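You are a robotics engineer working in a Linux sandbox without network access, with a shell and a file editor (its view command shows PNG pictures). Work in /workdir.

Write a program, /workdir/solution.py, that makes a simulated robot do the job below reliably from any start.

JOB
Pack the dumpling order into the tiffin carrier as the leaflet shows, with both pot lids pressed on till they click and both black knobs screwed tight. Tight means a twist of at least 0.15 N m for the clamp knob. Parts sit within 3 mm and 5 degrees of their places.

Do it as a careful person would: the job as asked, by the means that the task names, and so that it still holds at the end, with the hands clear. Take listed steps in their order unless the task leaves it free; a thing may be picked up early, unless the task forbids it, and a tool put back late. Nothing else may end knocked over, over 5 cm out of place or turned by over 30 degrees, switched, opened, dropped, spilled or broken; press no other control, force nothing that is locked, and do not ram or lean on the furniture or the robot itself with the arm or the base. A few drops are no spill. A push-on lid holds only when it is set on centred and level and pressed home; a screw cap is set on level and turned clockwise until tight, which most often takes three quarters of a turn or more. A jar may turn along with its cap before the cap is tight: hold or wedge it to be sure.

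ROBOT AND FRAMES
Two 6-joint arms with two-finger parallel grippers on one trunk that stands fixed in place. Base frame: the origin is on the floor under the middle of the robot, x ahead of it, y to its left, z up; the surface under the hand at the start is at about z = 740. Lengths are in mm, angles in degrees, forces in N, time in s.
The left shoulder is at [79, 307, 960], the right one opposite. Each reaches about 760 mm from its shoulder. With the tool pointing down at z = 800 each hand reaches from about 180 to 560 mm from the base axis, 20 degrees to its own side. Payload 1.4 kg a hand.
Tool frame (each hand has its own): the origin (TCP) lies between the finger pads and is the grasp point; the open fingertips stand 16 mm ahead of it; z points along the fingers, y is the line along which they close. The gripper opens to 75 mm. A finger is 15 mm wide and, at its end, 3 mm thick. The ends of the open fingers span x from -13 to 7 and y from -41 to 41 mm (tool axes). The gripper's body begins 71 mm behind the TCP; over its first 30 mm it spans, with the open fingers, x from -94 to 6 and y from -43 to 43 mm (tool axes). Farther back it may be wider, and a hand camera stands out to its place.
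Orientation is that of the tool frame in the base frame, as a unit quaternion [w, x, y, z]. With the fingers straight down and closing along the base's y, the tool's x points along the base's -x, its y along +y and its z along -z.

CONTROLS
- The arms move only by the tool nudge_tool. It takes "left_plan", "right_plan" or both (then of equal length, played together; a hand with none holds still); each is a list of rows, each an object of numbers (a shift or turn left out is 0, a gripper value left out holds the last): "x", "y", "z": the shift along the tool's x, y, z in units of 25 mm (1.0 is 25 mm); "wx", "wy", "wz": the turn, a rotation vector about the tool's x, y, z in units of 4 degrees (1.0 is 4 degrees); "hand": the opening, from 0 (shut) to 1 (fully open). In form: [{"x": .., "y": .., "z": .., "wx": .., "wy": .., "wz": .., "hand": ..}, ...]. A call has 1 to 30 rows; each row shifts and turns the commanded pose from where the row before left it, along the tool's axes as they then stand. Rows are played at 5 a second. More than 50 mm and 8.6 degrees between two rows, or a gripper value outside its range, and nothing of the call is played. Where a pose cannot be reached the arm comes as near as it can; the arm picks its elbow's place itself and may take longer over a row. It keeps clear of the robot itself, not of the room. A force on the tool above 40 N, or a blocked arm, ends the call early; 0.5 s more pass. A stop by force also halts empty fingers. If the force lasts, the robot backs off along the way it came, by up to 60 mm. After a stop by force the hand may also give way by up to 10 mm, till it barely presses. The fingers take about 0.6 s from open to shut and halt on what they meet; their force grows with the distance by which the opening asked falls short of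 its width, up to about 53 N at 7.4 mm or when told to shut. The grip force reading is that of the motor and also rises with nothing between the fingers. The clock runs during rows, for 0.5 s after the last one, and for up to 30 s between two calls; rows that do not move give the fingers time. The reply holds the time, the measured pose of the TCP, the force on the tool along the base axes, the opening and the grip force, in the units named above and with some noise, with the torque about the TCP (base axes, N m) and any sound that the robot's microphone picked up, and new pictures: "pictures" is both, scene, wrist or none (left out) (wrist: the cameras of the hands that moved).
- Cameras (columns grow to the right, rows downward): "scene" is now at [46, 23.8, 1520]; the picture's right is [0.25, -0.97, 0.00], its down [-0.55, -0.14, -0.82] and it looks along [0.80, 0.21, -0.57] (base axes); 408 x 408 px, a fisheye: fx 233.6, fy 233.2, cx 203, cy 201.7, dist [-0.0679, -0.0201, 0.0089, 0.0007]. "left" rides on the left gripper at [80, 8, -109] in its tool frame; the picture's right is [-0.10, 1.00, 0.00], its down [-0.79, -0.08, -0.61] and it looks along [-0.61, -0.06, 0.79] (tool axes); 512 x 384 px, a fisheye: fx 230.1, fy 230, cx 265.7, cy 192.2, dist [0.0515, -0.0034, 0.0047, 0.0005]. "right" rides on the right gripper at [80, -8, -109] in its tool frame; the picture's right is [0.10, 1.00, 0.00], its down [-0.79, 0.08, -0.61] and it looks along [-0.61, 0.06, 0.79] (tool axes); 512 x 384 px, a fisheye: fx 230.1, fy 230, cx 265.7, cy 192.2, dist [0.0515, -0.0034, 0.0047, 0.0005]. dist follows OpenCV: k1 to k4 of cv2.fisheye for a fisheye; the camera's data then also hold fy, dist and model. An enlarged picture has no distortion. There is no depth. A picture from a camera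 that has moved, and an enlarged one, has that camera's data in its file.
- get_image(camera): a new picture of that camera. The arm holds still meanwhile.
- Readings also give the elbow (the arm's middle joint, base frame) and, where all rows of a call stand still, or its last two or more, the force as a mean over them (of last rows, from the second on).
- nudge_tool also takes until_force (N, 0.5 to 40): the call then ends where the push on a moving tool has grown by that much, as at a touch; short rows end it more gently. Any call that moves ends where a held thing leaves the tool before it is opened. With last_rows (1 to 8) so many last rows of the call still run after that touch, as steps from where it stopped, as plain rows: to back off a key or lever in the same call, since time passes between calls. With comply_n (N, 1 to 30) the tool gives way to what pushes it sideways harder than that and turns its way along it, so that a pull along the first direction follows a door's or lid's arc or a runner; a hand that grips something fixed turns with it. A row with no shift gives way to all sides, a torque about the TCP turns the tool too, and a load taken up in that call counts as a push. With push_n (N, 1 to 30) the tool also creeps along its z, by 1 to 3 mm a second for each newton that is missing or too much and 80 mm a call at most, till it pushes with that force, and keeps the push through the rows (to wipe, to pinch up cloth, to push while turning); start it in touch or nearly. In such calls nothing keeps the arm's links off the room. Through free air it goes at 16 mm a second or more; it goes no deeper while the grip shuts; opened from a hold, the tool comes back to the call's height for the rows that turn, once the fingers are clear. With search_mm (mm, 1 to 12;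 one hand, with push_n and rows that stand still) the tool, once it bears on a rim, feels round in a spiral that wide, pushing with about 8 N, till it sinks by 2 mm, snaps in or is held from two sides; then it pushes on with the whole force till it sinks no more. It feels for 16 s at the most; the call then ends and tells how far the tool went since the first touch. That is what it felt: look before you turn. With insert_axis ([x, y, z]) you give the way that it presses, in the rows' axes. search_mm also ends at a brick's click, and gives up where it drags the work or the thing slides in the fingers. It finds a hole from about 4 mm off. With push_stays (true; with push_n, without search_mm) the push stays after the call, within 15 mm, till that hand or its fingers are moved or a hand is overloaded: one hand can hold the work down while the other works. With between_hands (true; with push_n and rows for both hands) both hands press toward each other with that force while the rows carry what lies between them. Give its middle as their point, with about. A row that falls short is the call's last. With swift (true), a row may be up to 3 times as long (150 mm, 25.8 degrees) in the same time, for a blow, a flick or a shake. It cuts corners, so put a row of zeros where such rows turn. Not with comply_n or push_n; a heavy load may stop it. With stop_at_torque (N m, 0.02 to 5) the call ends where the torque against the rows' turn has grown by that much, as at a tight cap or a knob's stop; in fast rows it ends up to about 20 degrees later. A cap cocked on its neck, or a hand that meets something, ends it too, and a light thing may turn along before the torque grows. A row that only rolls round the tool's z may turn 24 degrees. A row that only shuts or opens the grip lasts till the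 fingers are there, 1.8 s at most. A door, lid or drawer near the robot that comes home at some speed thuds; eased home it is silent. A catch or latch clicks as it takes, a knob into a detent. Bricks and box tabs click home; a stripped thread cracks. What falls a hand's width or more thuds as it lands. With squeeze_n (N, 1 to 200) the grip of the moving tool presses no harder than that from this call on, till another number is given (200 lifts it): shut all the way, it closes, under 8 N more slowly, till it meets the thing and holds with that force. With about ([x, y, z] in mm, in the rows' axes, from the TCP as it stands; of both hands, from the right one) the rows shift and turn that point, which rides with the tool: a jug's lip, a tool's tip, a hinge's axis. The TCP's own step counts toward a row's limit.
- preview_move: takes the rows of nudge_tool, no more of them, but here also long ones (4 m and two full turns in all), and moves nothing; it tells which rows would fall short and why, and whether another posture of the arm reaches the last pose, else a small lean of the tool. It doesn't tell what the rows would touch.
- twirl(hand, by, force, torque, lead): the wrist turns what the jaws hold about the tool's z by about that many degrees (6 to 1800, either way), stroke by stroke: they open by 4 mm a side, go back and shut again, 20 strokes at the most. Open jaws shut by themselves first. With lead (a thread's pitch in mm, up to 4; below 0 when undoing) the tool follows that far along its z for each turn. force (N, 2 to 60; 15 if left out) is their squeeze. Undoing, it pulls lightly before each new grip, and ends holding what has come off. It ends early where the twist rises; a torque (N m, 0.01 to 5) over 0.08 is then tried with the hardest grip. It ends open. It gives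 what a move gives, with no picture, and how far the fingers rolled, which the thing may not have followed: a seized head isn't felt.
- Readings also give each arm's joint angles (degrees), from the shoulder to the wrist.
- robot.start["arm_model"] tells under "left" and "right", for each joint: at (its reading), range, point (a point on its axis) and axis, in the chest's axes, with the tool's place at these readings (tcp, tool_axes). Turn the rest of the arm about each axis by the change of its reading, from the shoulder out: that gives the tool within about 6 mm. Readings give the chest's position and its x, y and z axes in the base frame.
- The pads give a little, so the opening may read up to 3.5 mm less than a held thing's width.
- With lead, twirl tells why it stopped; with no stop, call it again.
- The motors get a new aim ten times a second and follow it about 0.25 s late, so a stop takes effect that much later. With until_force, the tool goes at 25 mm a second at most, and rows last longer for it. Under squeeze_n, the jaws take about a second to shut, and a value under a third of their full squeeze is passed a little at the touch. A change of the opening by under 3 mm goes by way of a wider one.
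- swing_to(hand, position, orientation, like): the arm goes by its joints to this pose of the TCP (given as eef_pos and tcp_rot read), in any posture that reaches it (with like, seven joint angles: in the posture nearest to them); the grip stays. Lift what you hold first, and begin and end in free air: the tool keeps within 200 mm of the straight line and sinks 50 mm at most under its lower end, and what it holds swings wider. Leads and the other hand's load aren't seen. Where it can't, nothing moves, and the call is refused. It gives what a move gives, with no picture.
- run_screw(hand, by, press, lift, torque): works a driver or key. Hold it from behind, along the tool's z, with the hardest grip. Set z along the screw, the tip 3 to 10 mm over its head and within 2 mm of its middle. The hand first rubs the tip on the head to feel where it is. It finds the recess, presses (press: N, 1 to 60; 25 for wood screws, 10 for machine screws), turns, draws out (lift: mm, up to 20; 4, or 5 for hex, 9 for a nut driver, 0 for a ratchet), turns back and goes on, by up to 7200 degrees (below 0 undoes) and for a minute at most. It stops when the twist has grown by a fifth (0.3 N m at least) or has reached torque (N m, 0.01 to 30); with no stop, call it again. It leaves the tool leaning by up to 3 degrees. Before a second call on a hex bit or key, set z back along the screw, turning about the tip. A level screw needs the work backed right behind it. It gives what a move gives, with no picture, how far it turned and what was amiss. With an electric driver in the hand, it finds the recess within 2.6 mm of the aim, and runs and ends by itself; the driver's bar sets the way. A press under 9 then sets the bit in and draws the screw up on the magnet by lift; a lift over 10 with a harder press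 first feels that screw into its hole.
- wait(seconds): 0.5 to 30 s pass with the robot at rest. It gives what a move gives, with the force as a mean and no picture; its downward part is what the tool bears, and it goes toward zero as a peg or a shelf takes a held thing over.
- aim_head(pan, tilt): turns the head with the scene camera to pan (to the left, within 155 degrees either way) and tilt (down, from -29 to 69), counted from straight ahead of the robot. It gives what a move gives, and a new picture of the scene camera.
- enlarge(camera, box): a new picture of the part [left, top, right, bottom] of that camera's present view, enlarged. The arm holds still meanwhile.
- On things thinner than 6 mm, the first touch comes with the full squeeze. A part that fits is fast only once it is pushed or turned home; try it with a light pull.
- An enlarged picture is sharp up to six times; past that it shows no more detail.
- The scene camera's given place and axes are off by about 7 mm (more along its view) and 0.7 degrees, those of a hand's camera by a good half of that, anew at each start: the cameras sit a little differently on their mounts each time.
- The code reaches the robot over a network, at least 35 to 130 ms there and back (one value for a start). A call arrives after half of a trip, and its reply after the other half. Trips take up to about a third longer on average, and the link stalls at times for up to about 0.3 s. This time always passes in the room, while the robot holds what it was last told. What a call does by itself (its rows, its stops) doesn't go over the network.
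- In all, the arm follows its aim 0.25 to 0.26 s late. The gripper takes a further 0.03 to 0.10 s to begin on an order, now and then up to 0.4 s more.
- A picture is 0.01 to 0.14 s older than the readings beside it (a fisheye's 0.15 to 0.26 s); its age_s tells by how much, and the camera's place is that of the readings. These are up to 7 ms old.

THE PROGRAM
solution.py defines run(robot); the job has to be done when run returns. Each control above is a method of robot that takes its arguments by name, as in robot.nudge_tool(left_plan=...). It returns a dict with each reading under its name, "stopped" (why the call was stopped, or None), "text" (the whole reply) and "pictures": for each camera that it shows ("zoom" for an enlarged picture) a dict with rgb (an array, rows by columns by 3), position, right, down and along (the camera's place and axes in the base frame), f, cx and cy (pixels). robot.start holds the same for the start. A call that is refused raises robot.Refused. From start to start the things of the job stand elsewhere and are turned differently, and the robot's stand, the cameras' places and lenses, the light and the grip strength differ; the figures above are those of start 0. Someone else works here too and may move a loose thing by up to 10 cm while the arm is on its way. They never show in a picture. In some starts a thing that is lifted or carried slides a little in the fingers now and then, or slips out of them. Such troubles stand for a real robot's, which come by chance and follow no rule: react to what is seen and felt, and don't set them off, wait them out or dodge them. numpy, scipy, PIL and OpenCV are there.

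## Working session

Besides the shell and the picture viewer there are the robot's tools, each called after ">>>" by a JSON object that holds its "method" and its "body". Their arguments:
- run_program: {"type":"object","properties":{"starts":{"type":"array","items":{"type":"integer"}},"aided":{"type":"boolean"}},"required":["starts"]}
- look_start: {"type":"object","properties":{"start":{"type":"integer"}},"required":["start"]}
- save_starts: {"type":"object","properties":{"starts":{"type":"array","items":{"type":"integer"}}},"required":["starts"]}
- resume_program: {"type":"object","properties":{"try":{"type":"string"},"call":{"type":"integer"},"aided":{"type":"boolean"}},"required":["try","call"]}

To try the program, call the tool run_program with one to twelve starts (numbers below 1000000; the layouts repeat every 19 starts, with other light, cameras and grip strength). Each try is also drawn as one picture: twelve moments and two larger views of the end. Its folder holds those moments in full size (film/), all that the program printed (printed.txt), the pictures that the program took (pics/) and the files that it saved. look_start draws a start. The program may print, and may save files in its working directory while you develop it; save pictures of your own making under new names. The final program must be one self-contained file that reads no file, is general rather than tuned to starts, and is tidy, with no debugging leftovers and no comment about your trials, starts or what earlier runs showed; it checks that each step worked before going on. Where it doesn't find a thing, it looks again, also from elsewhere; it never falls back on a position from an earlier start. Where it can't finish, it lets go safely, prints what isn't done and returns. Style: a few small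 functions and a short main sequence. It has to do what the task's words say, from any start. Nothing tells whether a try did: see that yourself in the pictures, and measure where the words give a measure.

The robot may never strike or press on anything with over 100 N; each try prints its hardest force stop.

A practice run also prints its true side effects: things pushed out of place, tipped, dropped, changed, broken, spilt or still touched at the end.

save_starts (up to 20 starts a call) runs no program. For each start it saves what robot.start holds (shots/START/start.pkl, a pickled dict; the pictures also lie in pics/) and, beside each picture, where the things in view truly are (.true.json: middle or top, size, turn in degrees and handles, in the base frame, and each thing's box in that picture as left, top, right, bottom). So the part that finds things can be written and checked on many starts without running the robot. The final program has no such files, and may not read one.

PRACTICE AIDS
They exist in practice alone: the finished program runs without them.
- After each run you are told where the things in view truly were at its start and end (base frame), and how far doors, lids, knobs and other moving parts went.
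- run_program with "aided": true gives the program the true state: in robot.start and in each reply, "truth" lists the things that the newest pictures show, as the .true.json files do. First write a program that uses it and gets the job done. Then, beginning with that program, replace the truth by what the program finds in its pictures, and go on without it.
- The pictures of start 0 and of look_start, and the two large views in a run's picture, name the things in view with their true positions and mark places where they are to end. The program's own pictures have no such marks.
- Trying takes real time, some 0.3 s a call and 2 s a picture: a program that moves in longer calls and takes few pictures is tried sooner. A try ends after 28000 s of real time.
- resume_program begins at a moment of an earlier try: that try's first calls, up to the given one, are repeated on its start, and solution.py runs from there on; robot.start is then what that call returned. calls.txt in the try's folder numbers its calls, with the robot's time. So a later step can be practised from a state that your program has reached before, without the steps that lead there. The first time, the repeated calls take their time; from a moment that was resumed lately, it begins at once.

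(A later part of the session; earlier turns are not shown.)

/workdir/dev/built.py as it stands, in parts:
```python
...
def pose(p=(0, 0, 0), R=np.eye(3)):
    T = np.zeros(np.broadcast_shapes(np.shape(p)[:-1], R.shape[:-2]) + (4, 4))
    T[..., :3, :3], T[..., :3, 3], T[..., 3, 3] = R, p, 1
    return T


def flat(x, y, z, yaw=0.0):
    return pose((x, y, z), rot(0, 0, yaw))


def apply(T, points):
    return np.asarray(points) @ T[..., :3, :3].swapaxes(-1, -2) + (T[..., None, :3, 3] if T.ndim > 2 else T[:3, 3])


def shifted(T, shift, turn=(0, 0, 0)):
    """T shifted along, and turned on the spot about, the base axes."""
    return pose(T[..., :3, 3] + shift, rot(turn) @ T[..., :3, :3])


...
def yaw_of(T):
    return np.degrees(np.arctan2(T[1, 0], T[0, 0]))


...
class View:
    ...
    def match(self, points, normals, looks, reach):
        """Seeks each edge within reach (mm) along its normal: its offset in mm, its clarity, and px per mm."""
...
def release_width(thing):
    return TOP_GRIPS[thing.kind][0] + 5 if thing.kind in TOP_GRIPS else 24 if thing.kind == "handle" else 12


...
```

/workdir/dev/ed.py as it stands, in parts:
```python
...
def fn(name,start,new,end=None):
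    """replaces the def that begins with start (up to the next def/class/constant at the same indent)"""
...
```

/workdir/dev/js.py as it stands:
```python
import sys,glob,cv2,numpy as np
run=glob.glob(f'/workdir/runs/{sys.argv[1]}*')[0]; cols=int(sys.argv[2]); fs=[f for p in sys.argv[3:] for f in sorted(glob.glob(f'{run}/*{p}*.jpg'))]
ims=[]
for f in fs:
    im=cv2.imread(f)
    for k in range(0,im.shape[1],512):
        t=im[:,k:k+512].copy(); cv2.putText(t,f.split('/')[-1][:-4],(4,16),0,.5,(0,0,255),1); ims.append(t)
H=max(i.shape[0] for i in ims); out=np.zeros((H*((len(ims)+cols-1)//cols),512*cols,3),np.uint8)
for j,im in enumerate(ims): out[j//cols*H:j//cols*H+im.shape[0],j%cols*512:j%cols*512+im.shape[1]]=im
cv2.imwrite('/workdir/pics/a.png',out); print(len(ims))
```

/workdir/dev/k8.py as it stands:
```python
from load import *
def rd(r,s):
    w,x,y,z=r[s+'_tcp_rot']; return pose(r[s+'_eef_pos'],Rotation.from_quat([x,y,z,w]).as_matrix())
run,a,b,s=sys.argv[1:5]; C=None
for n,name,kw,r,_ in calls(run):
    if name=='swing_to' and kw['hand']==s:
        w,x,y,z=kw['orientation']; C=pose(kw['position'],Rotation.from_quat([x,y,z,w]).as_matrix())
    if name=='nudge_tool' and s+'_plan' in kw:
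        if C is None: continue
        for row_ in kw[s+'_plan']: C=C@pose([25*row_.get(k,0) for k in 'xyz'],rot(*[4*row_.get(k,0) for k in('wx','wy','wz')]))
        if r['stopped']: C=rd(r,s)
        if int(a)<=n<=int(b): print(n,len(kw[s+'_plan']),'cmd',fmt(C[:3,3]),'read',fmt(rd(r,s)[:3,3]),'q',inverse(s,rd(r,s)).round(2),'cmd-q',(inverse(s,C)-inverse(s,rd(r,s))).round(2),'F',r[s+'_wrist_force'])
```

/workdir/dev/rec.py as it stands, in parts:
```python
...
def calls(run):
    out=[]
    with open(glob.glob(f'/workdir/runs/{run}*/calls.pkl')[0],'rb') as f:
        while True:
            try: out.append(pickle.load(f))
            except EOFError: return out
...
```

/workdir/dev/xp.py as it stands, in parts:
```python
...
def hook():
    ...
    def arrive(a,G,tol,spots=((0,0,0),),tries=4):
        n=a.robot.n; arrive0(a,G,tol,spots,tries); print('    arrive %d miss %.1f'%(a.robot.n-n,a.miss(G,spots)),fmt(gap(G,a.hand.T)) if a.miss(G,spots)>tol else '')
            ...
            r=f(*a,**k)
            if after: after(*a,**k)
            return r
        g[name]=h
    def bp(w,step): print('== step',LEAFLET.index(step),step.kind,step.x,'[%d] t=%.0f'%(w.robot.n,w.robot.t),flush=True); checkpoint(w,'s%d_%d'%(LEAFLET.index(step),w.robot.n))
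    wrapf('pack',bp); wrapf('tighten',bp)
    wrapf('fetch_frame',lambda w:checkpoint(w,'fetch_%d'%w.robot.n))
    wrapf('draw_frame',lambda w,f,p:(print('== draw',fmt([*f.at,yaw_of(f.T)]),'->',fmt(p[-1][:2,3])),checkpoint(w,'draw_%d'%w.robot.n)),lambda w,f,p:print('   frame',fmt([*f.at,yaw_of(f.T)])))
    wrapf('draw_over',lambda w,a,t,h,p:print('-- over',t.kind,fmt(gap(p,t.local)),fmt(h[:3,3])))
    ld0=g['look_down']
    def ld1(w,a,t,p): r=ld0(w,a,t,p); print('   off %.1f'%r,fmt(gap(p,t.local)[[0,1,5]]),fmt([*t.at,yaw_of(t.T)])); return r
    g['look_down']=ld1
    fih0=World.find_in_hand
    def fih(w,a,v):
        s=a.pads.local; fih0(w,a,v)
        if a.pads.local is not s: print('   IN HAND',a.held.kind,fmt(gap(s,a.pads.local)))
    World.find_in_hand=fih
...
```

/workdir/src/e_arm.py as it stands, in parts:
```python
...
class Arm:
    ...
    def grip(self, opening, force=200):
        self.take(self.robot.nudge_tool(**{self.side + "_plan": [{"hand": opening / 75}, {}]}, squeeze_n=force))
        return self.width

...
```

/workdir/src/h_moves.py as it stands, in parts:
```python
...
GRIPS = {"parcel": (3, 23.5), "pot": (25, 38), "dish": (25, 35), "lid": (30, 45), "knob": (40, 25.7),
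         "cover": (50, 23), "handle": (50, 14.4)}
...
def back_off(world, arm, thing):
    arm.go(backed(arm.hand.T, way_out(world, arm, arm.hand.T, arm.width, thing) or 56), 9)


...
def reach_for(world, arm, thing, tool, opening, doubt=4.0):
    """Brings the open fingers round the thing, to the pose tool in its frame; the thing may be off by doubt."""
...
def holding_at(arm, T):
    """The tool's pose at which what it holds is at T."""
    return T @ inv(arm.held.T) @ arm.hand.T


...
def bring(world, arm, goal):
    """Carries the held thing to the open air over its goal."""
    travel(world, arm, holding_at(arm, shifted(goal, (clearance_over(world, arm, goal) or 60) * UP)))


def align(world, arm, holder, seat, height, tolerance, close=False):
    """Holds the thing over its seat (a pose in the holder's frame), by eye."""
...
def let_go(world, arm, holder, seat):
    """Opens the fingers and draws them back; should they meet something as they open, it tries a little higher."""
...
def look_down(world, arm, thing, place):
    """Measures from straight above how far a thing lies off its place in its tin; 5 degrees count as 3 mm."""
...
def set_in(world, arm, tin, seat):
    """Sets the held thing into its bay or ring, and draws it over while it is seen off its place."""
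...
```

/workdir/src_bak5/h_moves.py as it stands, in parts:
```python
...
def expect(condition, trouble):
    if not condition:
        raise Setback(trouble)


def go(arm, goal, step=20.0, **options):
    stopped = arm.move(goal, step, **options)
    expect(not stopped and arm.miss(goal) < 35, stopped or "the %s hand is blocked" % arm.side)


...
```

View /workdir/pics/a.png

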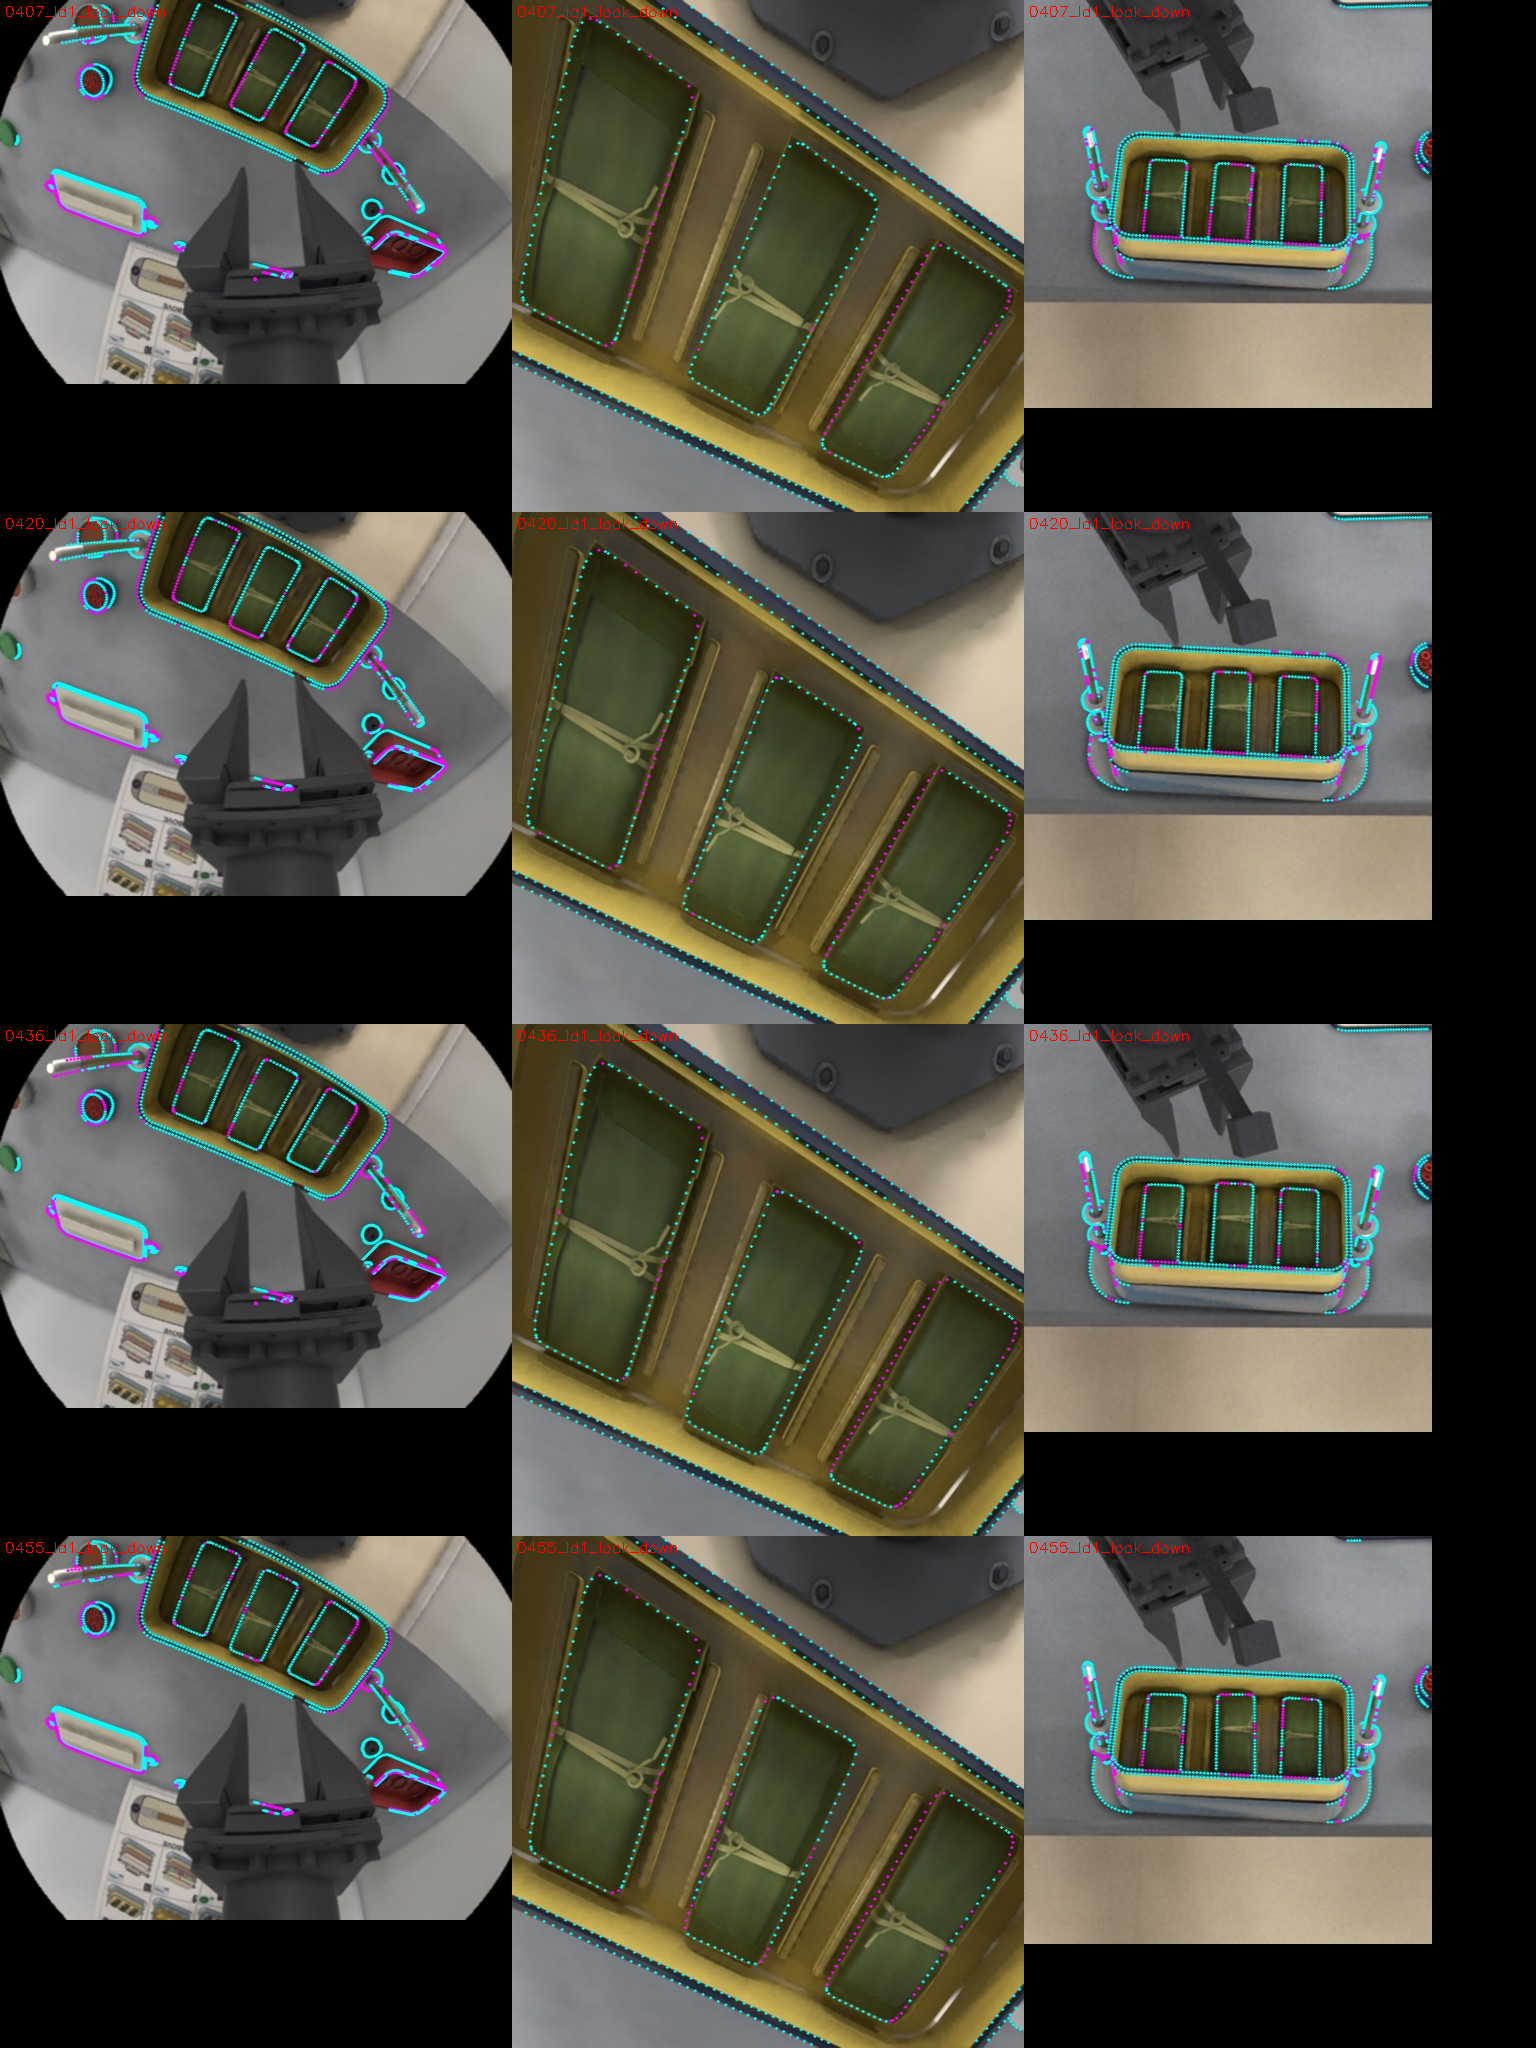

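```bash
cd /workdir/dev; export OMP_NUM_THREADS=1 OPENBLAS_NUM_THREADS=1; cat load.py rec.py | head -90; cat > j1.py <<'E'
from load import *
import re,glob
def rd(r,s):
    w,x,y,z=r[s+'_tcp_rot']; return pose(r[s+'_eef_pos'],Rotation.from_quat([x,y,z,w]).as_matrix())
rows=[]
for run in sorted(glob.glob('/workdir/runs/02[6-9]*')+glob.glob('/workdir/runs/03*')):
    name=run.split('/')[-1]
    try: cs={c[0]:c for c in calls(name)}; L=open(run+'/log.txt').read().split('\n')
    except Exception as e: continue
    for i,l in enumerate(L):
        m=re.match(r'\s+let go \[(\d+)\].* w ([\d.]+) \[(\S+) (\S+) (\S+)\] tilt (\S+)',l)
        if not m or i+2>=len(L): continue
        o=re.match(r'\s+off (\S+) \[(\S+) (\S+) (\S+)\] \[(\S+) (\S+) (\S+) (\S+)\]',L[i+2])
        if not o: continue
        kind=L[i+1].split('|')[1].split()[0]; n=int(m[1])
        pk=[x for x in L[:i] if x.startswith('-- pick')]
        if n not in cs or n+1 not in cs: continue
        s='left' if 'left_plan' in cs[n][2] else 'right'
        A,B=rd(cs[n][3],s),rd(cs[n+1][3],s)
        lies=next(x for x in L[i:] if x.startswith('-- lies')); ly=float(re.findall(r'\[(.*?)\]',lies)[0].split()[3]); wy=float(re.findall(r'\[(.*?)\]',lies)[1].split()[3])
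        R=rot(0,0,wy-ly); j=R.T@(B[:3,3]-A[:3,3])
        px,py=float(m[3]),float(m[4]); px-=min((0,50,-50,55,-55) ,key=lambda v:abs(v-px) + (9 if (abs(v)==55)==(kind=='parcel') and v else 0))
        ox,oy=float(o[2]),float(o[3])
        print(name[-8:],n,kind[:3],s[0],'pred %5.1f %5.1f z %.1f tilt %4s jump %5.1f %5.1f %5.1f  meas %5.1f %5.1f  res %5.1f %5.1f'%(px,py,float(m[5]),m[6],*j,ox,oy,ox-px-j[0],oy-py-j[1]),' '.join(pk[-1].split()[-5:]) if pk else '', 'Fz',cs[n][3][s+'_wrist_force'][2])
        rows.append((kind=='parcel',px,py,j[0],j[1],ox,oy))
r=np.array(rows,float)
for p in (1,0):
    a=r[r[:,0]==p]; print(p,len(a),'sd',a[:,1:].std(0).round(2))
    for k in (0,1):
        X=a[:,[1+k,3+k]]; c=np.linalg.lstsq(X,a[:,5+k],rcond=None)[0]; print('  axis',k,c.round(2),'res',(a[:,5+k]-X@c).std().round(2))
E
python3 j1.py | cut -c1-170
```

```text
import glob,sys,pickle,time,json
sys.path.insert(0,'/workdir/dev')
for f in sorted(glob.glob('/workdir/src/*.py')): exec(compile(open(f).read(),f,'exec'))
from view import *
np.set_printoptions(precision=2,suppress=True,linewidth=170)
def overlay(view,things,others,scale=2,gain=130):
    im=cv2.resize(np.clip(view.rgb*gain,0,255).astype(np.uint8),None,fx=scale,fy=scale,interpolation=cv2.INTER_CUBIC)
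    for t in things:
        p,n,l=view.edges(t,others)
        if len(p)==0: continue
        W=apply(t.T,p); off,cl,sc=view.match(W,n@t.T[:3,:3].T,l,1.5)
        for uv,o,c,s in zip(view.pixels(W),off,cl,sc):
            ok=c>.5 and abs(o)<2*np.hypot(.35/s,.2)+.2
            cv2.circle(im,tuple((((uv+.5)*scale-.5)*16).astype(int)),14,(0,255,255) if ok else (255,0,255),-1,cv2.LINE_AA,4)
    return im
def from_truth(truth):
    out=[]
    for t in truth:
        n=t['name']; c=t['centre']
        k={'carrier frame':'frame','steamed leaf parcel':'parcel','sauce tin':'red tin','sauce pot':'pot','chilli dish':'dish','tin cover':'cover','carrying handle':'handle','sauce pot lid':'lid','parcel tin':'blue tin' if c[1]>100 else 'yellow tin'}.get(n,n)
        out.append(Thing(k,flat(c[0],c[1],t['foot_top_z'][0],t['yaw'])))
    return out
exec(compile(open('/workdir/dev/rec.py').read(),'rec.py','exec'))
exec(compile(open('/workdir/dev/xp.py').read(),'xp.py','exec'))
"""development only: records calls, saves overlays and checkpoints"""
import os,pickle,time,copy
class Recorder:
    def __init__(s,robot,n=0): s._r=robot; s.start=robot.start; s.Refused=robot.Refused; s.n=n; s.f=open('calls.pkl','wb'); s.t=robot.start.get('time',0)
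    def __getattr__(s,name):
        if name.startswith('__'): raise AttributeError(name)
        def f(**k):
            t0=time.time(); r=getattr(s._r,name)(**k); s.n+=1; s.t=r.get('time',s.t)
            pickle.dump((s.n,name,k,{a:b for a,b in r.items() if a!='pictures'},time.time()-t0),s.f); s.f.flush()
            if r.get('stopped'): print('   [%d] stopped:'%s.n,r['stopped'][:110])
            if 'sound' in r['text'].lower() or 'heard' in r['text'].lower(): print('   [%d]'%s.n,[l for l in r['text'].split('\n') if 'sound' in l.lower() or 'heard' in l.lower()])
            return r
        return f
    def __getstate__(s): return {'n':s.n}
    def __setstate__(s,d): s.__dict__.update(d)
def calls(run):
    out=[]
    with open(glob.glob(f'/workdir/runs/{run}*/calls.pkl')[0],'rb') as f:
        while True:
            try: out.append(pickle.load(f))
            except EOFError: return out
def checkpoint(world,name):
    v=world.__dict__.pop('views',None)
    pickle.dump(world,open(name+".pkl","wb")); world.views=v; pass
def restore(robot,run,name):
    w=pickle.load(open(glob.glob(f'/workdir/runs/{run}*/{name}.pkl')[0],'rb')); R=Recorder(robot,w.robot.n); w.robot=R
    for t in w.things: t.shape=SHAPES[t.kind]
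    for a in w.arms: a.robot=R; a.parts[0].shape,a.parts[1].shape=FOREARM_SHAPE,WRIST_SHAPE
    return w
def shot(world,name,views=None,things=None):
    ims=[overlay(v,things or world.things,world.hiders(),1) for v in (views or world.views)]
    H=max(i.shape[0] for i in ims); ims=[np.pad(i,((0,H-i.shape[0]),(0,0),(0,0))) for i in ims]
    cv2.imwrite('%04d_%s.jpg'%(world.robot.n,name),np.hstack(ims)[...,::-1],[1,90])
_start22 261 par l pred   0.1  -0.3 z 7.7 tilt  0.3 jump   2.0  -0.6   0.0  meas   1.5  -0.4  res  -0.6   0.5 tilt 10 [-1.9 0.0 24.5] Fz 1.9
_start22 286 par l pred  -0.1   0.1 z 5.9 tilt  5.9 jump   2.1  -0.3  -1.3  meas   1.2   0.3  res  -0.8   0.5 tilt 0 [0.0 0.0 23.5] Fz 2.0
_start22 309 par l pred   2.7   1.5 z 3.8 tilt  0.7 jump   0.7   1.0   0.1  meas   2.0   1.6  res  -1.4  -0.9 tilt 0 [0.0 0.0 23.5] Fz 0.1
_start22 413 par l pred   0.1   1.2 z 4.7 tilt  7.8 jump  -2.9  -0.1   0.4  meas  -1.0   3.9  res   1.8   2.8 tilt 0 [0.0 0.0 23.5] Fz 1.2
_start22 464 par l pred  -0.5   0.2 z 4.3 tilt  7.9 jump   2.9  -0.1  -0.3  meas   0.8   1.5  res  -1.6   1.4 tilt 10 [12.1 0.0 24.5] Fz 0.4
_start22 491 par l pred   0.7   0.8 z 2.3 tilt  0.4 jump  -0.1  -0.4   0.0  meas   0.0   2.0  res  -0.6   1.6 tilt 10 [1.9 -0.0 24.5] Fz 1.5
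_start22 575 dis r pred   0.7  -0.3 z 4.1 tilt  0.2 jump  -0.1  -0.3  -0.6  meas   0.7  -0.2  res   0.1   0.4 tilt 0 [0.0 0.0 25.0] Fz 2.2
_start22 598 pot r pred   0.0  -0.5 z 2.5 tilt  0.2 jump  -0.9  -0.0  -0.8  meas   0.9  -1.3  res   1.8  -0.8 tilt 20 [-3.6 -1.0 26.4] Fz 1.1
_start22 625 pot r pred   0.7  -0.5 z 4.0 tilt  0.4 jump   0.0  -0.4  -1.5  meas  -0.8  -0.2  res  -1.5   0.7 tilt 0 [0.0 0.0 25.0] Fz 2.9
_start24 242 par l pred   1.5   0.8 z 5.8 tilt  5.8 jump  -1.2  -0.5   0.3  meas   2.4   1.2  res   2.1   0.9 tilt 0 [0.0 0.0 23.5] Fz 2.2
_start24 279 par l pred   0.4   0.3 z 2.8 tilt  5.4 jump  -0.2   0.1   0.0  meas   0.3   0.2  res   0.1  -0.2 tilt 10 [1.9 0.0 24.5] Fz -0.2
_start24 319 par l pred   0.9   1.0 z 3.2 tilt  0.1 jump   0.2   0.1   0.0  meas  -0.4   0.7  res  -1.5  -0.4 tilt 0 [0.0 0.0 23.5] Fz 1.2
_start24 385 par l pred   0.5   0.2 z 3.0 tilt  5.8 jump  -0.0  -0.1   0.0  meas  -0.5   0.7  res  -1.0   0.6 tilt 0 [0.0 0.0 23.5] Fz -0.5
_start24 471 par l pred   0.4  -0.2 z 4.3 tilt  0.1 jump   0.1  -0.0  -0.4  meas  -1.3   2.2  res  -1.8   2.4 tilt 20 [-17.8 0.0 24.9] Fz 0.7
_start24 542 dis r pred  -0.1  -0.7 z 6.3 tilt  0.2 jump   1.6  -1.6  -0.8  meas   1.3   0.4  res  -0.2   2.7 tilt 0 [0.0 0.0 25.0] Fz 2.5
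_start24 564 pot r pred   0.4  -0.8 z 7.8 tilt  0.3 jump   1.1  -1.5  -2.0  meas  -0.2   0.0  res  -1.7   2.3 tilt 0 [0.0 0.0 25.0] Fz 5.1
_start24 633 pot r pred   1.0  -0.5 z 5.3 tilt  0.2 jump  -0.1   0.0  -1.3  meas   0.6   0.4  res  -0.3   0.9 tilt 30 [-2.8 -4.8 26.4] Fz 0.7
_start25 211 par l pred  -0.7   0.4 z 3.9 tilt  7.7 jump  -2.5  -1.1  -0.9  meas  -0.1   1.3  res   3.1   2.0 tilt 10 [1.9 -0.0 24.5] Fz 1.7
_start25 238 par l pred   0.5   0.7 z 4.0 tilt  6.1 jump   0.0   0.2  -0.4  meas  -0.4   0.2  res  -0.9  -0.7 tilt 20 [-3.8 0.0 24.9] Fz 0.9
_start25 266 par r pred  -0.1  -0.3 z 3.2 tilt  0.5 jump  -0.4  -0.2  -0.1  meas  -0.7  -0.9  res  -0.2  -0.4 tilt 10 [-1.9 0.0 24.5] Fz 2.6
_start25 335 par l pred  -0.5  -1.6 z 6.1 tilt  8.0 jump  -2.0  -0.5   0.2  meas  -1.7  -0.8  res   0.8   1.3 tilt 10 [-15.9 0.0 24.5] Fz 2.0
_start25 360 par l pred   0.6  -0.6 z 4.4 tilt  6.3 jump   0.1  -0.2  -0.1  meas   0.5   0.2  res  -0.2   1.0 tilt 20 [-3.8 0.0 24.9] Fz 0.8
_start25 385 par l pred   0.9   0.1 z 3.5 tilt  0.2 jump  -0.9  -0.3  -0.8  meas  -0.5   0.6  res  -0.5   0.8 tilt 20 [3.8 -0.0 24.9] Fz -0.3
_start25 452 dis r pred  -0.8   0.0 z 4.1 tilt  0.0 jump  -1.3   1.3  -1.0  meas  -1.3   0.5  res   0.8  -0.8 tilt 0 [0.0 0.0 25.0] Fz 2.1
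_start25 511 pot r pred   1.2  -0.2 z 6.0 tilt  0.5 jump  -1.1   0.5  -2.1  meas  -1.3  -0.2  res  -1.4  -0.5 tilt 0 [0.0 0.0 25.0] Fz 2.3
_start30 250 par l pred   0.1  -0.8 z 7.5 tilt  0.3 jump   1.2  -0.4   0.0  meas   0.6  -1.4  res  -0.7  -0.2 tilt 10 [1.9 0.0 24.5] Fz 2.2
_start30 273 par l pred  -0.2  -0.4 z 7.3 tilt  6.1 jump   3.0   0.6  -0.4  meas   1.9   1.6  res  -0.9   1.4 tilt 0 [0.0 0.0 23.5] Fz 1.6
_start30 311 par l pred  -0.3  -0.6 z 2.6 tilt  0.0 jump  -1.1  -0.6  -0.7  meas  -0.1  -1.5  res   1.3  -0.3 tilt 0 [0.0 0.0 23.5] Fz 1.3
_start30 400 par l pred   0.1  -0.9 z 6.7 tilt  6.1 jump  -2.2  -0.1   0.0  meas  -0.9  -3.6  res   1.2  -2.6 tilt 0 [0.0 0.0 23.5] Fz 2.0
_start30 447 par l pred  -0.7  -1.0 z 7.3 tilt  7.8 jump   0.9   0.3   0.2  meas  -0.4  -1.6  res  -0.6  -0.9 tilt 0 [14.0 0.0 23.5] Fz 4.3
_start30 498 par l pred   1.2   1.1 z 6.3 tilt  0.4 jump  -0.8  -1.1   0.5  meas   1.8  -0.5  res   1.4  -0.5 tilt 20 [17.8 -0.0 24.9] Fz 4.0
_start30 560 dis r pred  -0.1   0.4 z 3.4 tilt  0.2 jump   0.1  -0.3  -0.1  meas  -0.8   1.0  res  -0.8   0.9 tilt 0 [0.0 0.0 25.0] Fz 0.8
_start30 581 pot r pred   0.2  -0.9 z 2.7 tilt  0.5 jump  -0.1   0.3  -0.3  meas   0.9   0.6  res   0.8   1.2 tilt 0 [0.0 0.0 25.0] Fz 2.7
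_start30 602 pot r pred   0.0   1.0 z 4.9 tilt  0.2 jump   1.5   0.0  -1.8  meas  -0.7   0.1  res  -2.2  -0.9 tilt 0 [0.0 0.0 25.0] Fz 0.9
start118 249 par l pred   0.3   0.4 z 6.0 tilt  5.7 jump  -1.2  -0.1   0.0  meas   0.8  -0.2  res   1.7  -0.5 tilt 0 [0.0 0.0 23.5] Fz 1.7
start118 272 par l pred   0.3  -0.4 z 5.0 tilt  7.8 jump   1.5   0.3   0.0  meas  -0.0  -0.4  res  -1.8  -0.3 tilt 10 [-1.9 0.0 24.5] Fz 1.3
start118 296 par l pred   0.1   1.6 z 5.7 tilt  0.4 jump  -0.1   0.2  -2.6  meas   0.9   0.6  res   0.9  -1.2 tilt 0 [0.0 0.0 23.5] Fz 0.5
start118 368 par r pred  -1.6   2.2 z 6.3 tilt  6.3 jump  -1.4   0.4  -1.5  meas  -2.9   1.3  res   0.1  -1.3 tilt 0 [-14.0 0.0 23.5] Fz 1.3
start118 440 par r pred  -0.6   0.5 z 4.5 tilt  5.9 jump   3.7   0.1  -1.5  meas   0.8   0.9  res  -2.3   0.3 tilt 0 [-14.0 0.0 23.5] Fz 1.6
start118 464 par l pred   0.5  -0.5 z 4.5 tilt  0.1 jump  -0.4   0.0  -0.9  meas   0.5   0.2  res   0.4   0.7 tilt 20 [-3.8 0.0 24.9] Fz -0.1
start118 526 dis r pred   0.0  -0.3 z 3.5 tilt  0.2 jump   0.0   0.4   0.0  meas   0.2  -0.2  res   0.2  -0.3 tilt 0 [0.0 0.0 25.0] Fz 0.9
start118 550 pot r pred  -0.1   0.2 z 3.4 tilt  0.2 jump  -0.1  -0.4  -0.3  meas   0.6   0.6  res   0.8   0.8 tilt 0 [0.0 0.0 25.0] Fz 0.0
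start118 572 pot r pred  -0.5  -0.6 z 3.7 tilt  0.2 jump   0.3  -0.1  -2.1  meas  -1.1  -1.1  res  -0.9  -0.4 tilt 20 [-3.8 0.0 26.4] Fz 1.9
start121 228 par r pred  -0.8   0.2 z 7.1 tilt  5.1 jump   1.3   0.9   0.4  meas   0.9  -1.3  res   0.4  -2.4 tilt 10 [1.9 0.0 24.5] Fz 2.2
start121 255 par l pred  -0.7   0.6 z 4.8 tilt  5.3 jump  -0.5   0.4   0.3  meas   1.2   0.3  res   2.4  -0.7 tilt 10 [-1.9 0.0 24.5] Fz 1.9
start121 276 par l pred   0.3  -0.6 z 2.9 tilt  0.1 jump  -0.7  -0.1  -0.3  meas   0.5  -0.1  res   0.9   0.6 tilt 0 [0.0 0.0 23.5] Fz -0.2
start121 354 par l pred  -0.1  -0.3 z 2.8 tilt  0.4 jump   0.1  -0.6  -0.1  meas   0.2  -0.7  res   0.2   0.2 tilt 10 [1.9 0.0 24.5] Fz 1.7
start121 377 par l pred   0.7   1.4 z 9.3 tilt  5.9 jump   0.7  -0.5   0.0  meas   0.0   1.1  res  -1.4   0.2 tilt 0 [-14.0 0.0 23.5] Fz 3.4
start121 401 par l pred   0.0  -0.3 z 3.6 tilt  0.1 jump  -1.5  -0.1  -0.2  meas  -1.8  -1.2  res  -0.3  -0.8 tilt 10 [-1.9 0.0 24.5] Fz 0.8
start121 513 dis r pred  -1.2  -0.2 z 6.0 tilt  0.1 jump   0.6  -0.5  -2.3  meas  -1.0   1.0  res  -0.4   1.7 tilt 0 [0.0 0.0 25.0] Fz 2.8
start121 535 pot r pred   0.2   0.9 z 4.2 tilt  0.3 jump   0.6   0.9   0.0  meas  -1.2  -1.1  res  -2.0  -2.9 tilt 10 [-1.7 -1.0 26.0] Fz 0.8
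start121 556 pot r pred  -0.1   0.4 z 2.4 tilt  0.2 jump   0.0  -0.3  -0.5  meas  -1.0  -0.7  res  -0.9  -0.8 tilt 0 [0.0 0.0 25.0] Fz 1.5
start122 207 par l pred  -0.7  -0.4 z 4.2 tilt  0.2 jump   0.2  -0.4   0.4  meas  -0.9  -0.4  res  -0.4   0.4 tilt 10 [-1.9 0.0 24.5] Fz 0.5
start122 232 par l pred   1.8   0.1 z 5.1 tilt  6.1 jump   0.2  -0.0   0.1  meas   1.0  -0.5  res  -1.0  -0.6 tilt 10 [1.9 0.0 24.5] Fz 1.1
start122 256 par l pred   0.5   0.3 z 5.3 tilt  0.3 jump   0.3   0.5  -1.2  meas   0.6   1.1  res  -0.2   0.3 tilt 0 [0.0 0.0 23.5] Fz 1.0
start122 328 par l pred   1.4   0.0 z 4.3 tilt  6.0 jump  -1.1   0.1   0.6  meas   1.7   0.5  res   1.4   0.4 tilt 10 [-1.9 0.0 24.5] Fz 1.0
start122 357 par r pred   0.8  -1.1 z 2.7 tilt  6.3 jump   0.2   0.2   0.0  meas   1.1  -0.2  res   0.1   0.7 tilt 0 [14.0 0.0 23.5] Fz 1.8
start122 385 par l pred   0.8   0.6 z 3.7 tilt  0.5 jump  -0.4  -0.4   0.3  meas  -0.3   0.9  res  -0.7   0.7 tilt 20 [-3.8 0.0 24.9] Fz 1.3
start122 470 dis r pred   1.1  -0.3 z 4.0 tilt  0.1 jump   0.1   0.5  -0.4  meas   0.8  -1.0  res  -0.4  -1.2 tilt 0 [0.0 0.0 25.0] Fz 0.5
start122 496 pot r pred  -0.3  -0.4 z 4.2 tilt  0.3 jump  -0.3  -0.7  -0.5  meas  -0.3  -1.7  res   0.3  -0.6 tilt 20 [-3.8 0.0 26.4] Fz 1.7
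start122 535 pot r pred   0.9  -0.8 z 3.9 tilt  0.3 jump  -0.7   1.7   0.5  meas   0.5  -0.4  res   0.3  -1.3 tilt 0 [0.0 0.0 25.0] Fz 1.0
start123 229 par l pred   0.0   0.4 z 9.8 tilt  6.3 jump  -0.4  -0.6   0.6  meas  -0.4   1.6  res   0.0   1.8 tilt 0 [14.0 0.0 23.5] Fz 4.0
start123 250 par l pred   0.1  -0.5 z 4.8 tilt  5.9 jump   1.9   0.2  -0.5  meas   0.4  -0.2  res  -1.6   0.1 tilt 0 [0.0 0.0 23.5] Fz 0.9
start123 277 par l pred  -1.1  -1.1 z 3.7 tilt  0.5 jump   0.3   0.6  -0.1  meas  -0.9  -1.1  res  -0.1  -0.6 tilt 0 [0.0 0.0 23.5] Fz 0.8
start123 362 par l pred  -0.2  -0.4 z 4.3 tilt  6.0 jump   0.0   0.2  -0.4  meas  -0.5   1.4  res  -0.3   1.6 tilt 0 [14.0 0.0 23.5] Fz -0.3
start123 391 par l pred   0.2   1.1 z 3.7 tilt  8.0 jump   2.3   0.6  -0.4  meas   1.1   3.8  res  -1.4   2.1 tilt 20 [-17.8 0.0 24.9] Fz 1.3
start123 461 par l pred   1.6   0.9 z 3.7 tilt  0.1 jump   0.0   0.0  -1.1  meas   0.8   2.8  res  -0.8   1.9 tilt 20 [3.8 -0.0 24.9] Fz 0.2
start123 559 dis r pred  -0.1   0.6 z 4.6 tilt  0.4 jump   1.7  -1.3   0.6  meas   1.1   0.7  res  -0.5   1.4 tilt 0 [0.0 0.0 25.0] Fz 2.1
start123 581 pot r pred  -2.6   0.1 z 5.9 tilt  0.6 jump   0.3  -0.7  -2.4  meas   0.8   1.0  res   3.1   1.6 tilt 0 [0.0 0.0 25.0] Fz 3.3
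start123 607 pot r pred  -0.9  -0.2 z 2.4 tilt  0.3 jump   0.3  -0.4  -0.2  meas   1.3   0.6  res   1.9   1.2 tilt 0 [0.0 0.0 25.0] Fz 0.4
1 47 sd [0.79 0.8  1.4  0.44 1.07 1.38]
  axis 0 [0.72 0.36] res 0.79
  axis 1 [1.1  0.15] res 1.09
0 23 sd [0.83 0.52 0.77 0.8  0.91 0.78]
  axis 0 [0.02 0.23] res 0.89
  axis 1 [ 0.24 -0.24] res 0.74
```

```bash
cd /workdir/runs; for r in 02[6-9]* 03[01]*; do if grep -q "^-- over" $r/log.txt 2>/dev/null; then echo == $r; grep -A8 -E "^-- over" $r/log.txt | grep -E "^-- over|^   off" | cut -c1-100; fi; done; cd ../dev;  export OMP_NUM_THREADS=1 OPENBLAS_NUM_THREADS=1; python3 k8.py 032_start123 391 440 left 2>&1 | cut -c1-62,150-230
```

```text
== 029_start22
-- over parcel [2.0 1.6 -0.0 -0.0 0.0 0.0] [1.2 -0.2 20.3]
   off 1.4 [0.6 -1.2 -1.0] [404.4 0.4 751.0 178.3]
-- over parcel [-1.0 3.9 0.0 -0.0 0.0 -2.2] [-1.1 -4.3 21.1]
   off 2.5 [1.4 2.1 0.1] [401.7 -47.5 787.0 179.8]
-- over parcel [1.4 2.1 0.0 -0.0 -0.0 0.1] [-1.1 -4.3 21.1]
   off 1.7 [1.0 1.4 0.4] [402.5 -47.8 787.0 -179.8]
-- over parcel [0.0 2.0 -0.0 0.0 0.0 -0.5] [5.8 -0.7 18.1]
   off 1.4 [-1.1 -0.8 -0.1] [405.5 -0.4 787.0 179.4]
== 029_start24
-- over parcel [2.4 1.2 0.0 -0.0 0.0 -0.1] [0.7 2.2 22.2]
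   off 0.4 [0.1 -0.2 0.6] [366.9 -50.1 751.0 1.7]
-- over parcel [-1.3 2.2 -0.0 0.0 -0.0 -0.5] [-16.1 1.7 22.9]
   off 1.8 [1.8 0.2 -1.0] [365.0 1.5 787.0 0.0]
== 029_start30
-- over parcel [1.9 1.6 -0.0 -0.0 -0.0 0.0] [-0.1 4.1 20.7]
   off 1.5 [-1.3 -0.5 0.0] [404.9 -49.2 751.0 -0.9]
-- over parcel [-0.9 -3.6 0.0 0.0 0.0 -0.4] [0.9 2.8 20.2]
   off 1.3 [0.7 -1.2 -0.3] [406.6 -49.4 787.0 -1.2]
391 5 cmd [387.5 49.4 801.0] read [387.9 49.8 806.1] q [-39.65, 0.1, 1.3]
392 2 cmd [387.5 49.4 801.0] read [387.3 52.1 805.7] q [-39.62, -0.2, 2.0]
393 8 cmd [374.5 45.9 855.9] read [373.0 47.0 851.4] q [-41.421, 0.6, -1.2]
394 18 cmd [447.7 89.6 859.4] read [447.2 88.9 859.8] q [-22.87, -0.3, 0.5]
398 18 cmd [375.1 45.3 858.6] read [375.4 46.2 857.2] q [-41.04, -0.3, 0.1]
400 6 cmd [379.4 46.9 831.2] read [379.6 46.0 834.4] q [-40.812, 0.1, 0.6]
402 6 cmd [388.4 51.9 806.7] read [388.1 49.5 810.4] q [-39.777, 0.6, 0.4]
403 2 cmd [388.4 51.9 806.7] read [388.5 49.6 810.1] q [-39.755, 0.4, 0.6]
404 3 cmd [392.9 48.7 809.7] read [390.6 48.0 811.0] q [-39.641, 1.3, 0.5]
405 3 cmd [394.0 48.4 809.1] read [391.2 47.6 810.4] q [-39.663, 0.4, -0.6]
406 2 cmd [394.0 48.4 809.1] read [391.5 48.0 811.1] q [-39.596, 0.2, 0.2]
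407 8 cmd [378.7 41.7 861.4] read [378.4 42.7 857.6] q [-41.29, 0.0, -0.4]
408 18 cmd [448.2 88.9 859.4] read [447.0 88.8 859.7] q [-22.80, -0.3, 0.2]
412 18 cmd [378.7 41.2 858.5] read [379.6 41.1 857.1] q [-41.1.5, -1.0, 0.1]
414 6 cmd [383.3 44.0 831.5] read [384.0 42.8 835.5] q [-40.8 , -0.5, -0.1]
416 6 cmd [390.3 47.1 806.7] read [390.8 45.8 810.4] q [-39.741, 0.3, 0.2]
417 2 cmd [390.3 47.1 806.7] read [390.6 45.9 809.7] q [-39.68, -0.7, 0.1]
418 3 cmd [393.5 48.1 813.5] read [391.1 47.3 811.1] q [-39.62, 0.2, -0.4]
419 2 cmd [393.5 48.1 813.5] read [391.2 47.4 811.2] q [-39.6 , -0.5, 0.2]
420 8 cmd [378.1 41.4 861.4] read [377.9 42.6 857.2] q [-41.29, 0.1, -0.6]
421 18 cmd [447.6 88.9 859.5] read [446.5 88.4 857.1] q [-22.97, -0.7, -0.7]
425 18 cmd [379.1 41.4 858.6] read [378.7 41.9 857.3] q [-41.26, -0.1, 0.1]
427 6 cmd [383.3 44.3 831.9] read [382.8 43.8 834.9] q [-40.7 , 0.4, -0.2]
428 6 cmd [384.8 43.8 833.0] read [385.2 42.9 834.8] q [-40.614, 0.1, 0.4]
430 6 cmd [393.5 48.7 808.1] read [392.8 46.3 811.3] q [-39.673, 0.6, -0.5]
431 2 cmd [393.5 48.7 808.1] read [393.1 47.4 810.4] q [-39.56, -0.7, 2.6]
432 3 cmd [394.0 46.5 814.9] read [392.6 46.6 810.8] q [-39.44, -0.9, 0.2]
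433 3 cmd [395.2 49.5 815.4] read [392.0 48.2 812.6] q [-39.4 2, -1.1, -0.4]
434 3 cmd [395.7 49.5 810.9] read [394.0 47.7 811.6] q [-39.37, -0.3, -0.3]
435 3 cmd [393.9 48.9 814.0] read [392.7 47.5 810.6] q [-39.42, -0.2, -0.5]
436 2 cmd [393.9 48.9 814.0] read [391.9 48.3 810.6] q [-39.37, -0.2, -0.2]
437 8 cmd [379.5 40.7 862.0] read [378.0 42.1 856.7] q [-41.11, 0.2, 0.4]
438 18 cmd [449.2 89.6 860.8] read [448.1 88.9 863.7] q [-22.85, -0.7, 0.8]
```

```bash
cd /workdir/dev; python3 js.py 032_start123 3 0397 041*look_down 042*look_down 043*look_down 044*look_down; ls ../runs/032_start123 | grep look_down.jpg
```

```text
12
0235_ld1_look_down.jpg
0256_ld1_look_down.jpg
0283_ld1_look_down.jpg
0368_ld1_look_down.jpg
0397_ld1_look_down.jpg
0411_ld1_look_down.jpg
0424_ld1_look_down.jpg
0441_ld1_look_down.jpg
0467_ld1_look_down.jpg
0483_ld1_look_down.jpg
0502_ld1_look_down.jpg
0565_ld1_look_down.jpg
0587_ld1_look_down.jpg
0613_ld1_look_down.jpg
```

```bash
cd /workdir/dev; cat ed.py; cat > e1.py <<'E'
from ed import *
fn('h','def draw_over','''def set_over(world, arm, thing, hold, target):
    """Grips a thing that lies off its place in a tin and sets it over, lifting it only just."""
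    width = release_width(thing)
    hold = shifted(hold, max(5.5 - apply(hold, box((-7, 7), (-width / 2, width / 2), [16]))[:, 2].min(), 0) * UP)
    with contextlib.suppress(Setback):
        reach_for(world, arm, thing, hold, width + 3, doubt=0)
        arm.grip(0, GRIPS[thing.kind][0])
        goal = thing.parent.T @ target @ hold @ pose(apply(inv(thing.T @ hold), arm.hand.at) * (1, 0, 1))
        arm.arrive(goal, .9, ((-20, 0, 0), (20, 0, 0)))
        thing.local = target
    arm.grip(width)
    arm.bias = arm.bias * .3
    back_off(world, arm, thing)
''')
fn('h','def set_in','''def set_in(world, arm, tin, seat):
    """Sets the held thing into its bay or ring, and sets it over while it is seen off its place."""
    thing, place = arm.held, flat(*seat[:3, 3], yaw_of(seat))
    bring(world, arm, tin.T @ seat)
    align(world, arm, tin, seat, 10, 1.1)
    arm.go(holding_at(arm, shifted(tin.T @ seat, -UP)), 4)
    hold = inv(flat(*thing.at[:2], tin.at[2] + place[2, 3], yaw_of(thing.T))) @ arm.hand.T
    let_go(world, arm, tin, place)
    off, target = look_down(world, arm, thing, place), place
    for enough in np.linspace(2, 2.7, 8):
        if enough < off < 7:
            set_over(world, arm, thing, hold, target)
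            off = look_down(world, arm, thing, place)
            target = shifted(target, np.clip(gap(thing.local, place)[:3], -3, 3) * .4)
    expect(off < 7, "the %s is off its place" % thing.kind)
    if off > 3:
        print("Not quite done: a %s lies %.1f mm off its place in the %s" % (thing.kind, off, tin.kind))
''')
E
python3 e1.py; sed -i "s/wrapf('draw_over'/wrapf('set_over'/" xp.py; grep -n "draw_over" ../src/* *.py | grep -v built | head; sed -n '/^def set_over/,/^def cap/p' ../src/h_moves.py
```

```text
def sub(name,*pairs):
    import glob
    p=glob.glob('/workdir/src/%s*'%name)[0] if len(name)<3 else '/workdir/dev/'+name
    s=open(p).read()
    for a,b in zip(pairs[::2],pairs[1::2]):
        assert s.count(a)==1,(name,s.count(a),a[:80])
        s=s.replace(a,b)
    open(p,'w').write(s)
def fn(name,start,new,end=None):
    """replaces the def that begins with start (up to the next def/class/constant at the same indent)"""
    import glob,re
    p=glob.glob('/workdir/src/%s*'%name)[0]; s=open(p).read()
    assert s.count(start)==1,(name,s.count(start),start)
    a=s.index(start); ind=len(start)-len(start.lstrip())
    m=re.compile(r'\n\n+ {0,%d}\S'%ind).search(s,a); b=m.start() if m else len(s.rstrip())
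    s=s[:a]+new.strip('\n')+s[b:] if new.strip() else s[:a].rstrip('\n')+s[b:]
    open(p,'w').write(s)
e1.py:2:fn('h','def draw_over','''def set_over(world, arm, thing, hold, target):
def set_over(world, arm, thing, hold, target):
    """Grips a thing that lies off its place in a tin and sets it over, lifting it only just."""
    width = release_width(thing)
    hold = shifted(hold, max(5.5 - apply(hold, box((-7, 7), (-width / 2, width / 2), [16]))[:, 2].min(), 0) * UP)
    with contextlib.suppress(Setback):
        reach_for(world, arm, thing, hold, width + 3, doubt=0)
        arm.grip(0, GRIPS[thing.kind][0])
        goal = thing.parent.T @ target @ hold @ pose(apply(inv(thing.T @ hold), arm.hand.at) * (1, 0, 1))
        arm.arrive(goal, .9, ((-20, 0, 0), (20, 0, 0)))
        thing.local = target
    arm.grip(width)
    arm.bias = arm.bias * .3
    back_off(world, arm, thing)


def set_in(world, arm, tin, seat):
    """Sets the held thing into its bay or ring, and sets it over while it is seen off its place."""
    thing, place = arm.held, flat(*seat[:3, 3], yaw_of(seat))
    bring(world, arm, tin.T @ seat)
    align(world, arm, tin, seat, 10, 1.1)
    arm.go(holding_at(arm, shifted(tin.T @ seat, -UP)), 4)
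    hold = inv(flat(*thing.at[:2], tin.at[2] + place[2, 3], yaw_of(thing.T))) @ arm.hand.T
    let_go(world, arm, tin, place)
    off, target = look_down(world, arm, thing, place), place
    for enough in np.linspace(2, 2.7, 8):
        if enough < off < 7:
            set_over(world, arm, thing, hold, target)
            off = look_down(world, arm, thing, place)
            target = shifted(target, np.clip(gap(thing.local, place)[:3], -3, 3) * .4)
    expect(off < 7, "the %s is off its place" % thing.kind)
    if off > 3:
        print("Not quite done: a %s lies %.1f mm off its place in the %s" % (thing.kind, off, tin.kind))


def cap(world, arm, tin, seat):
```

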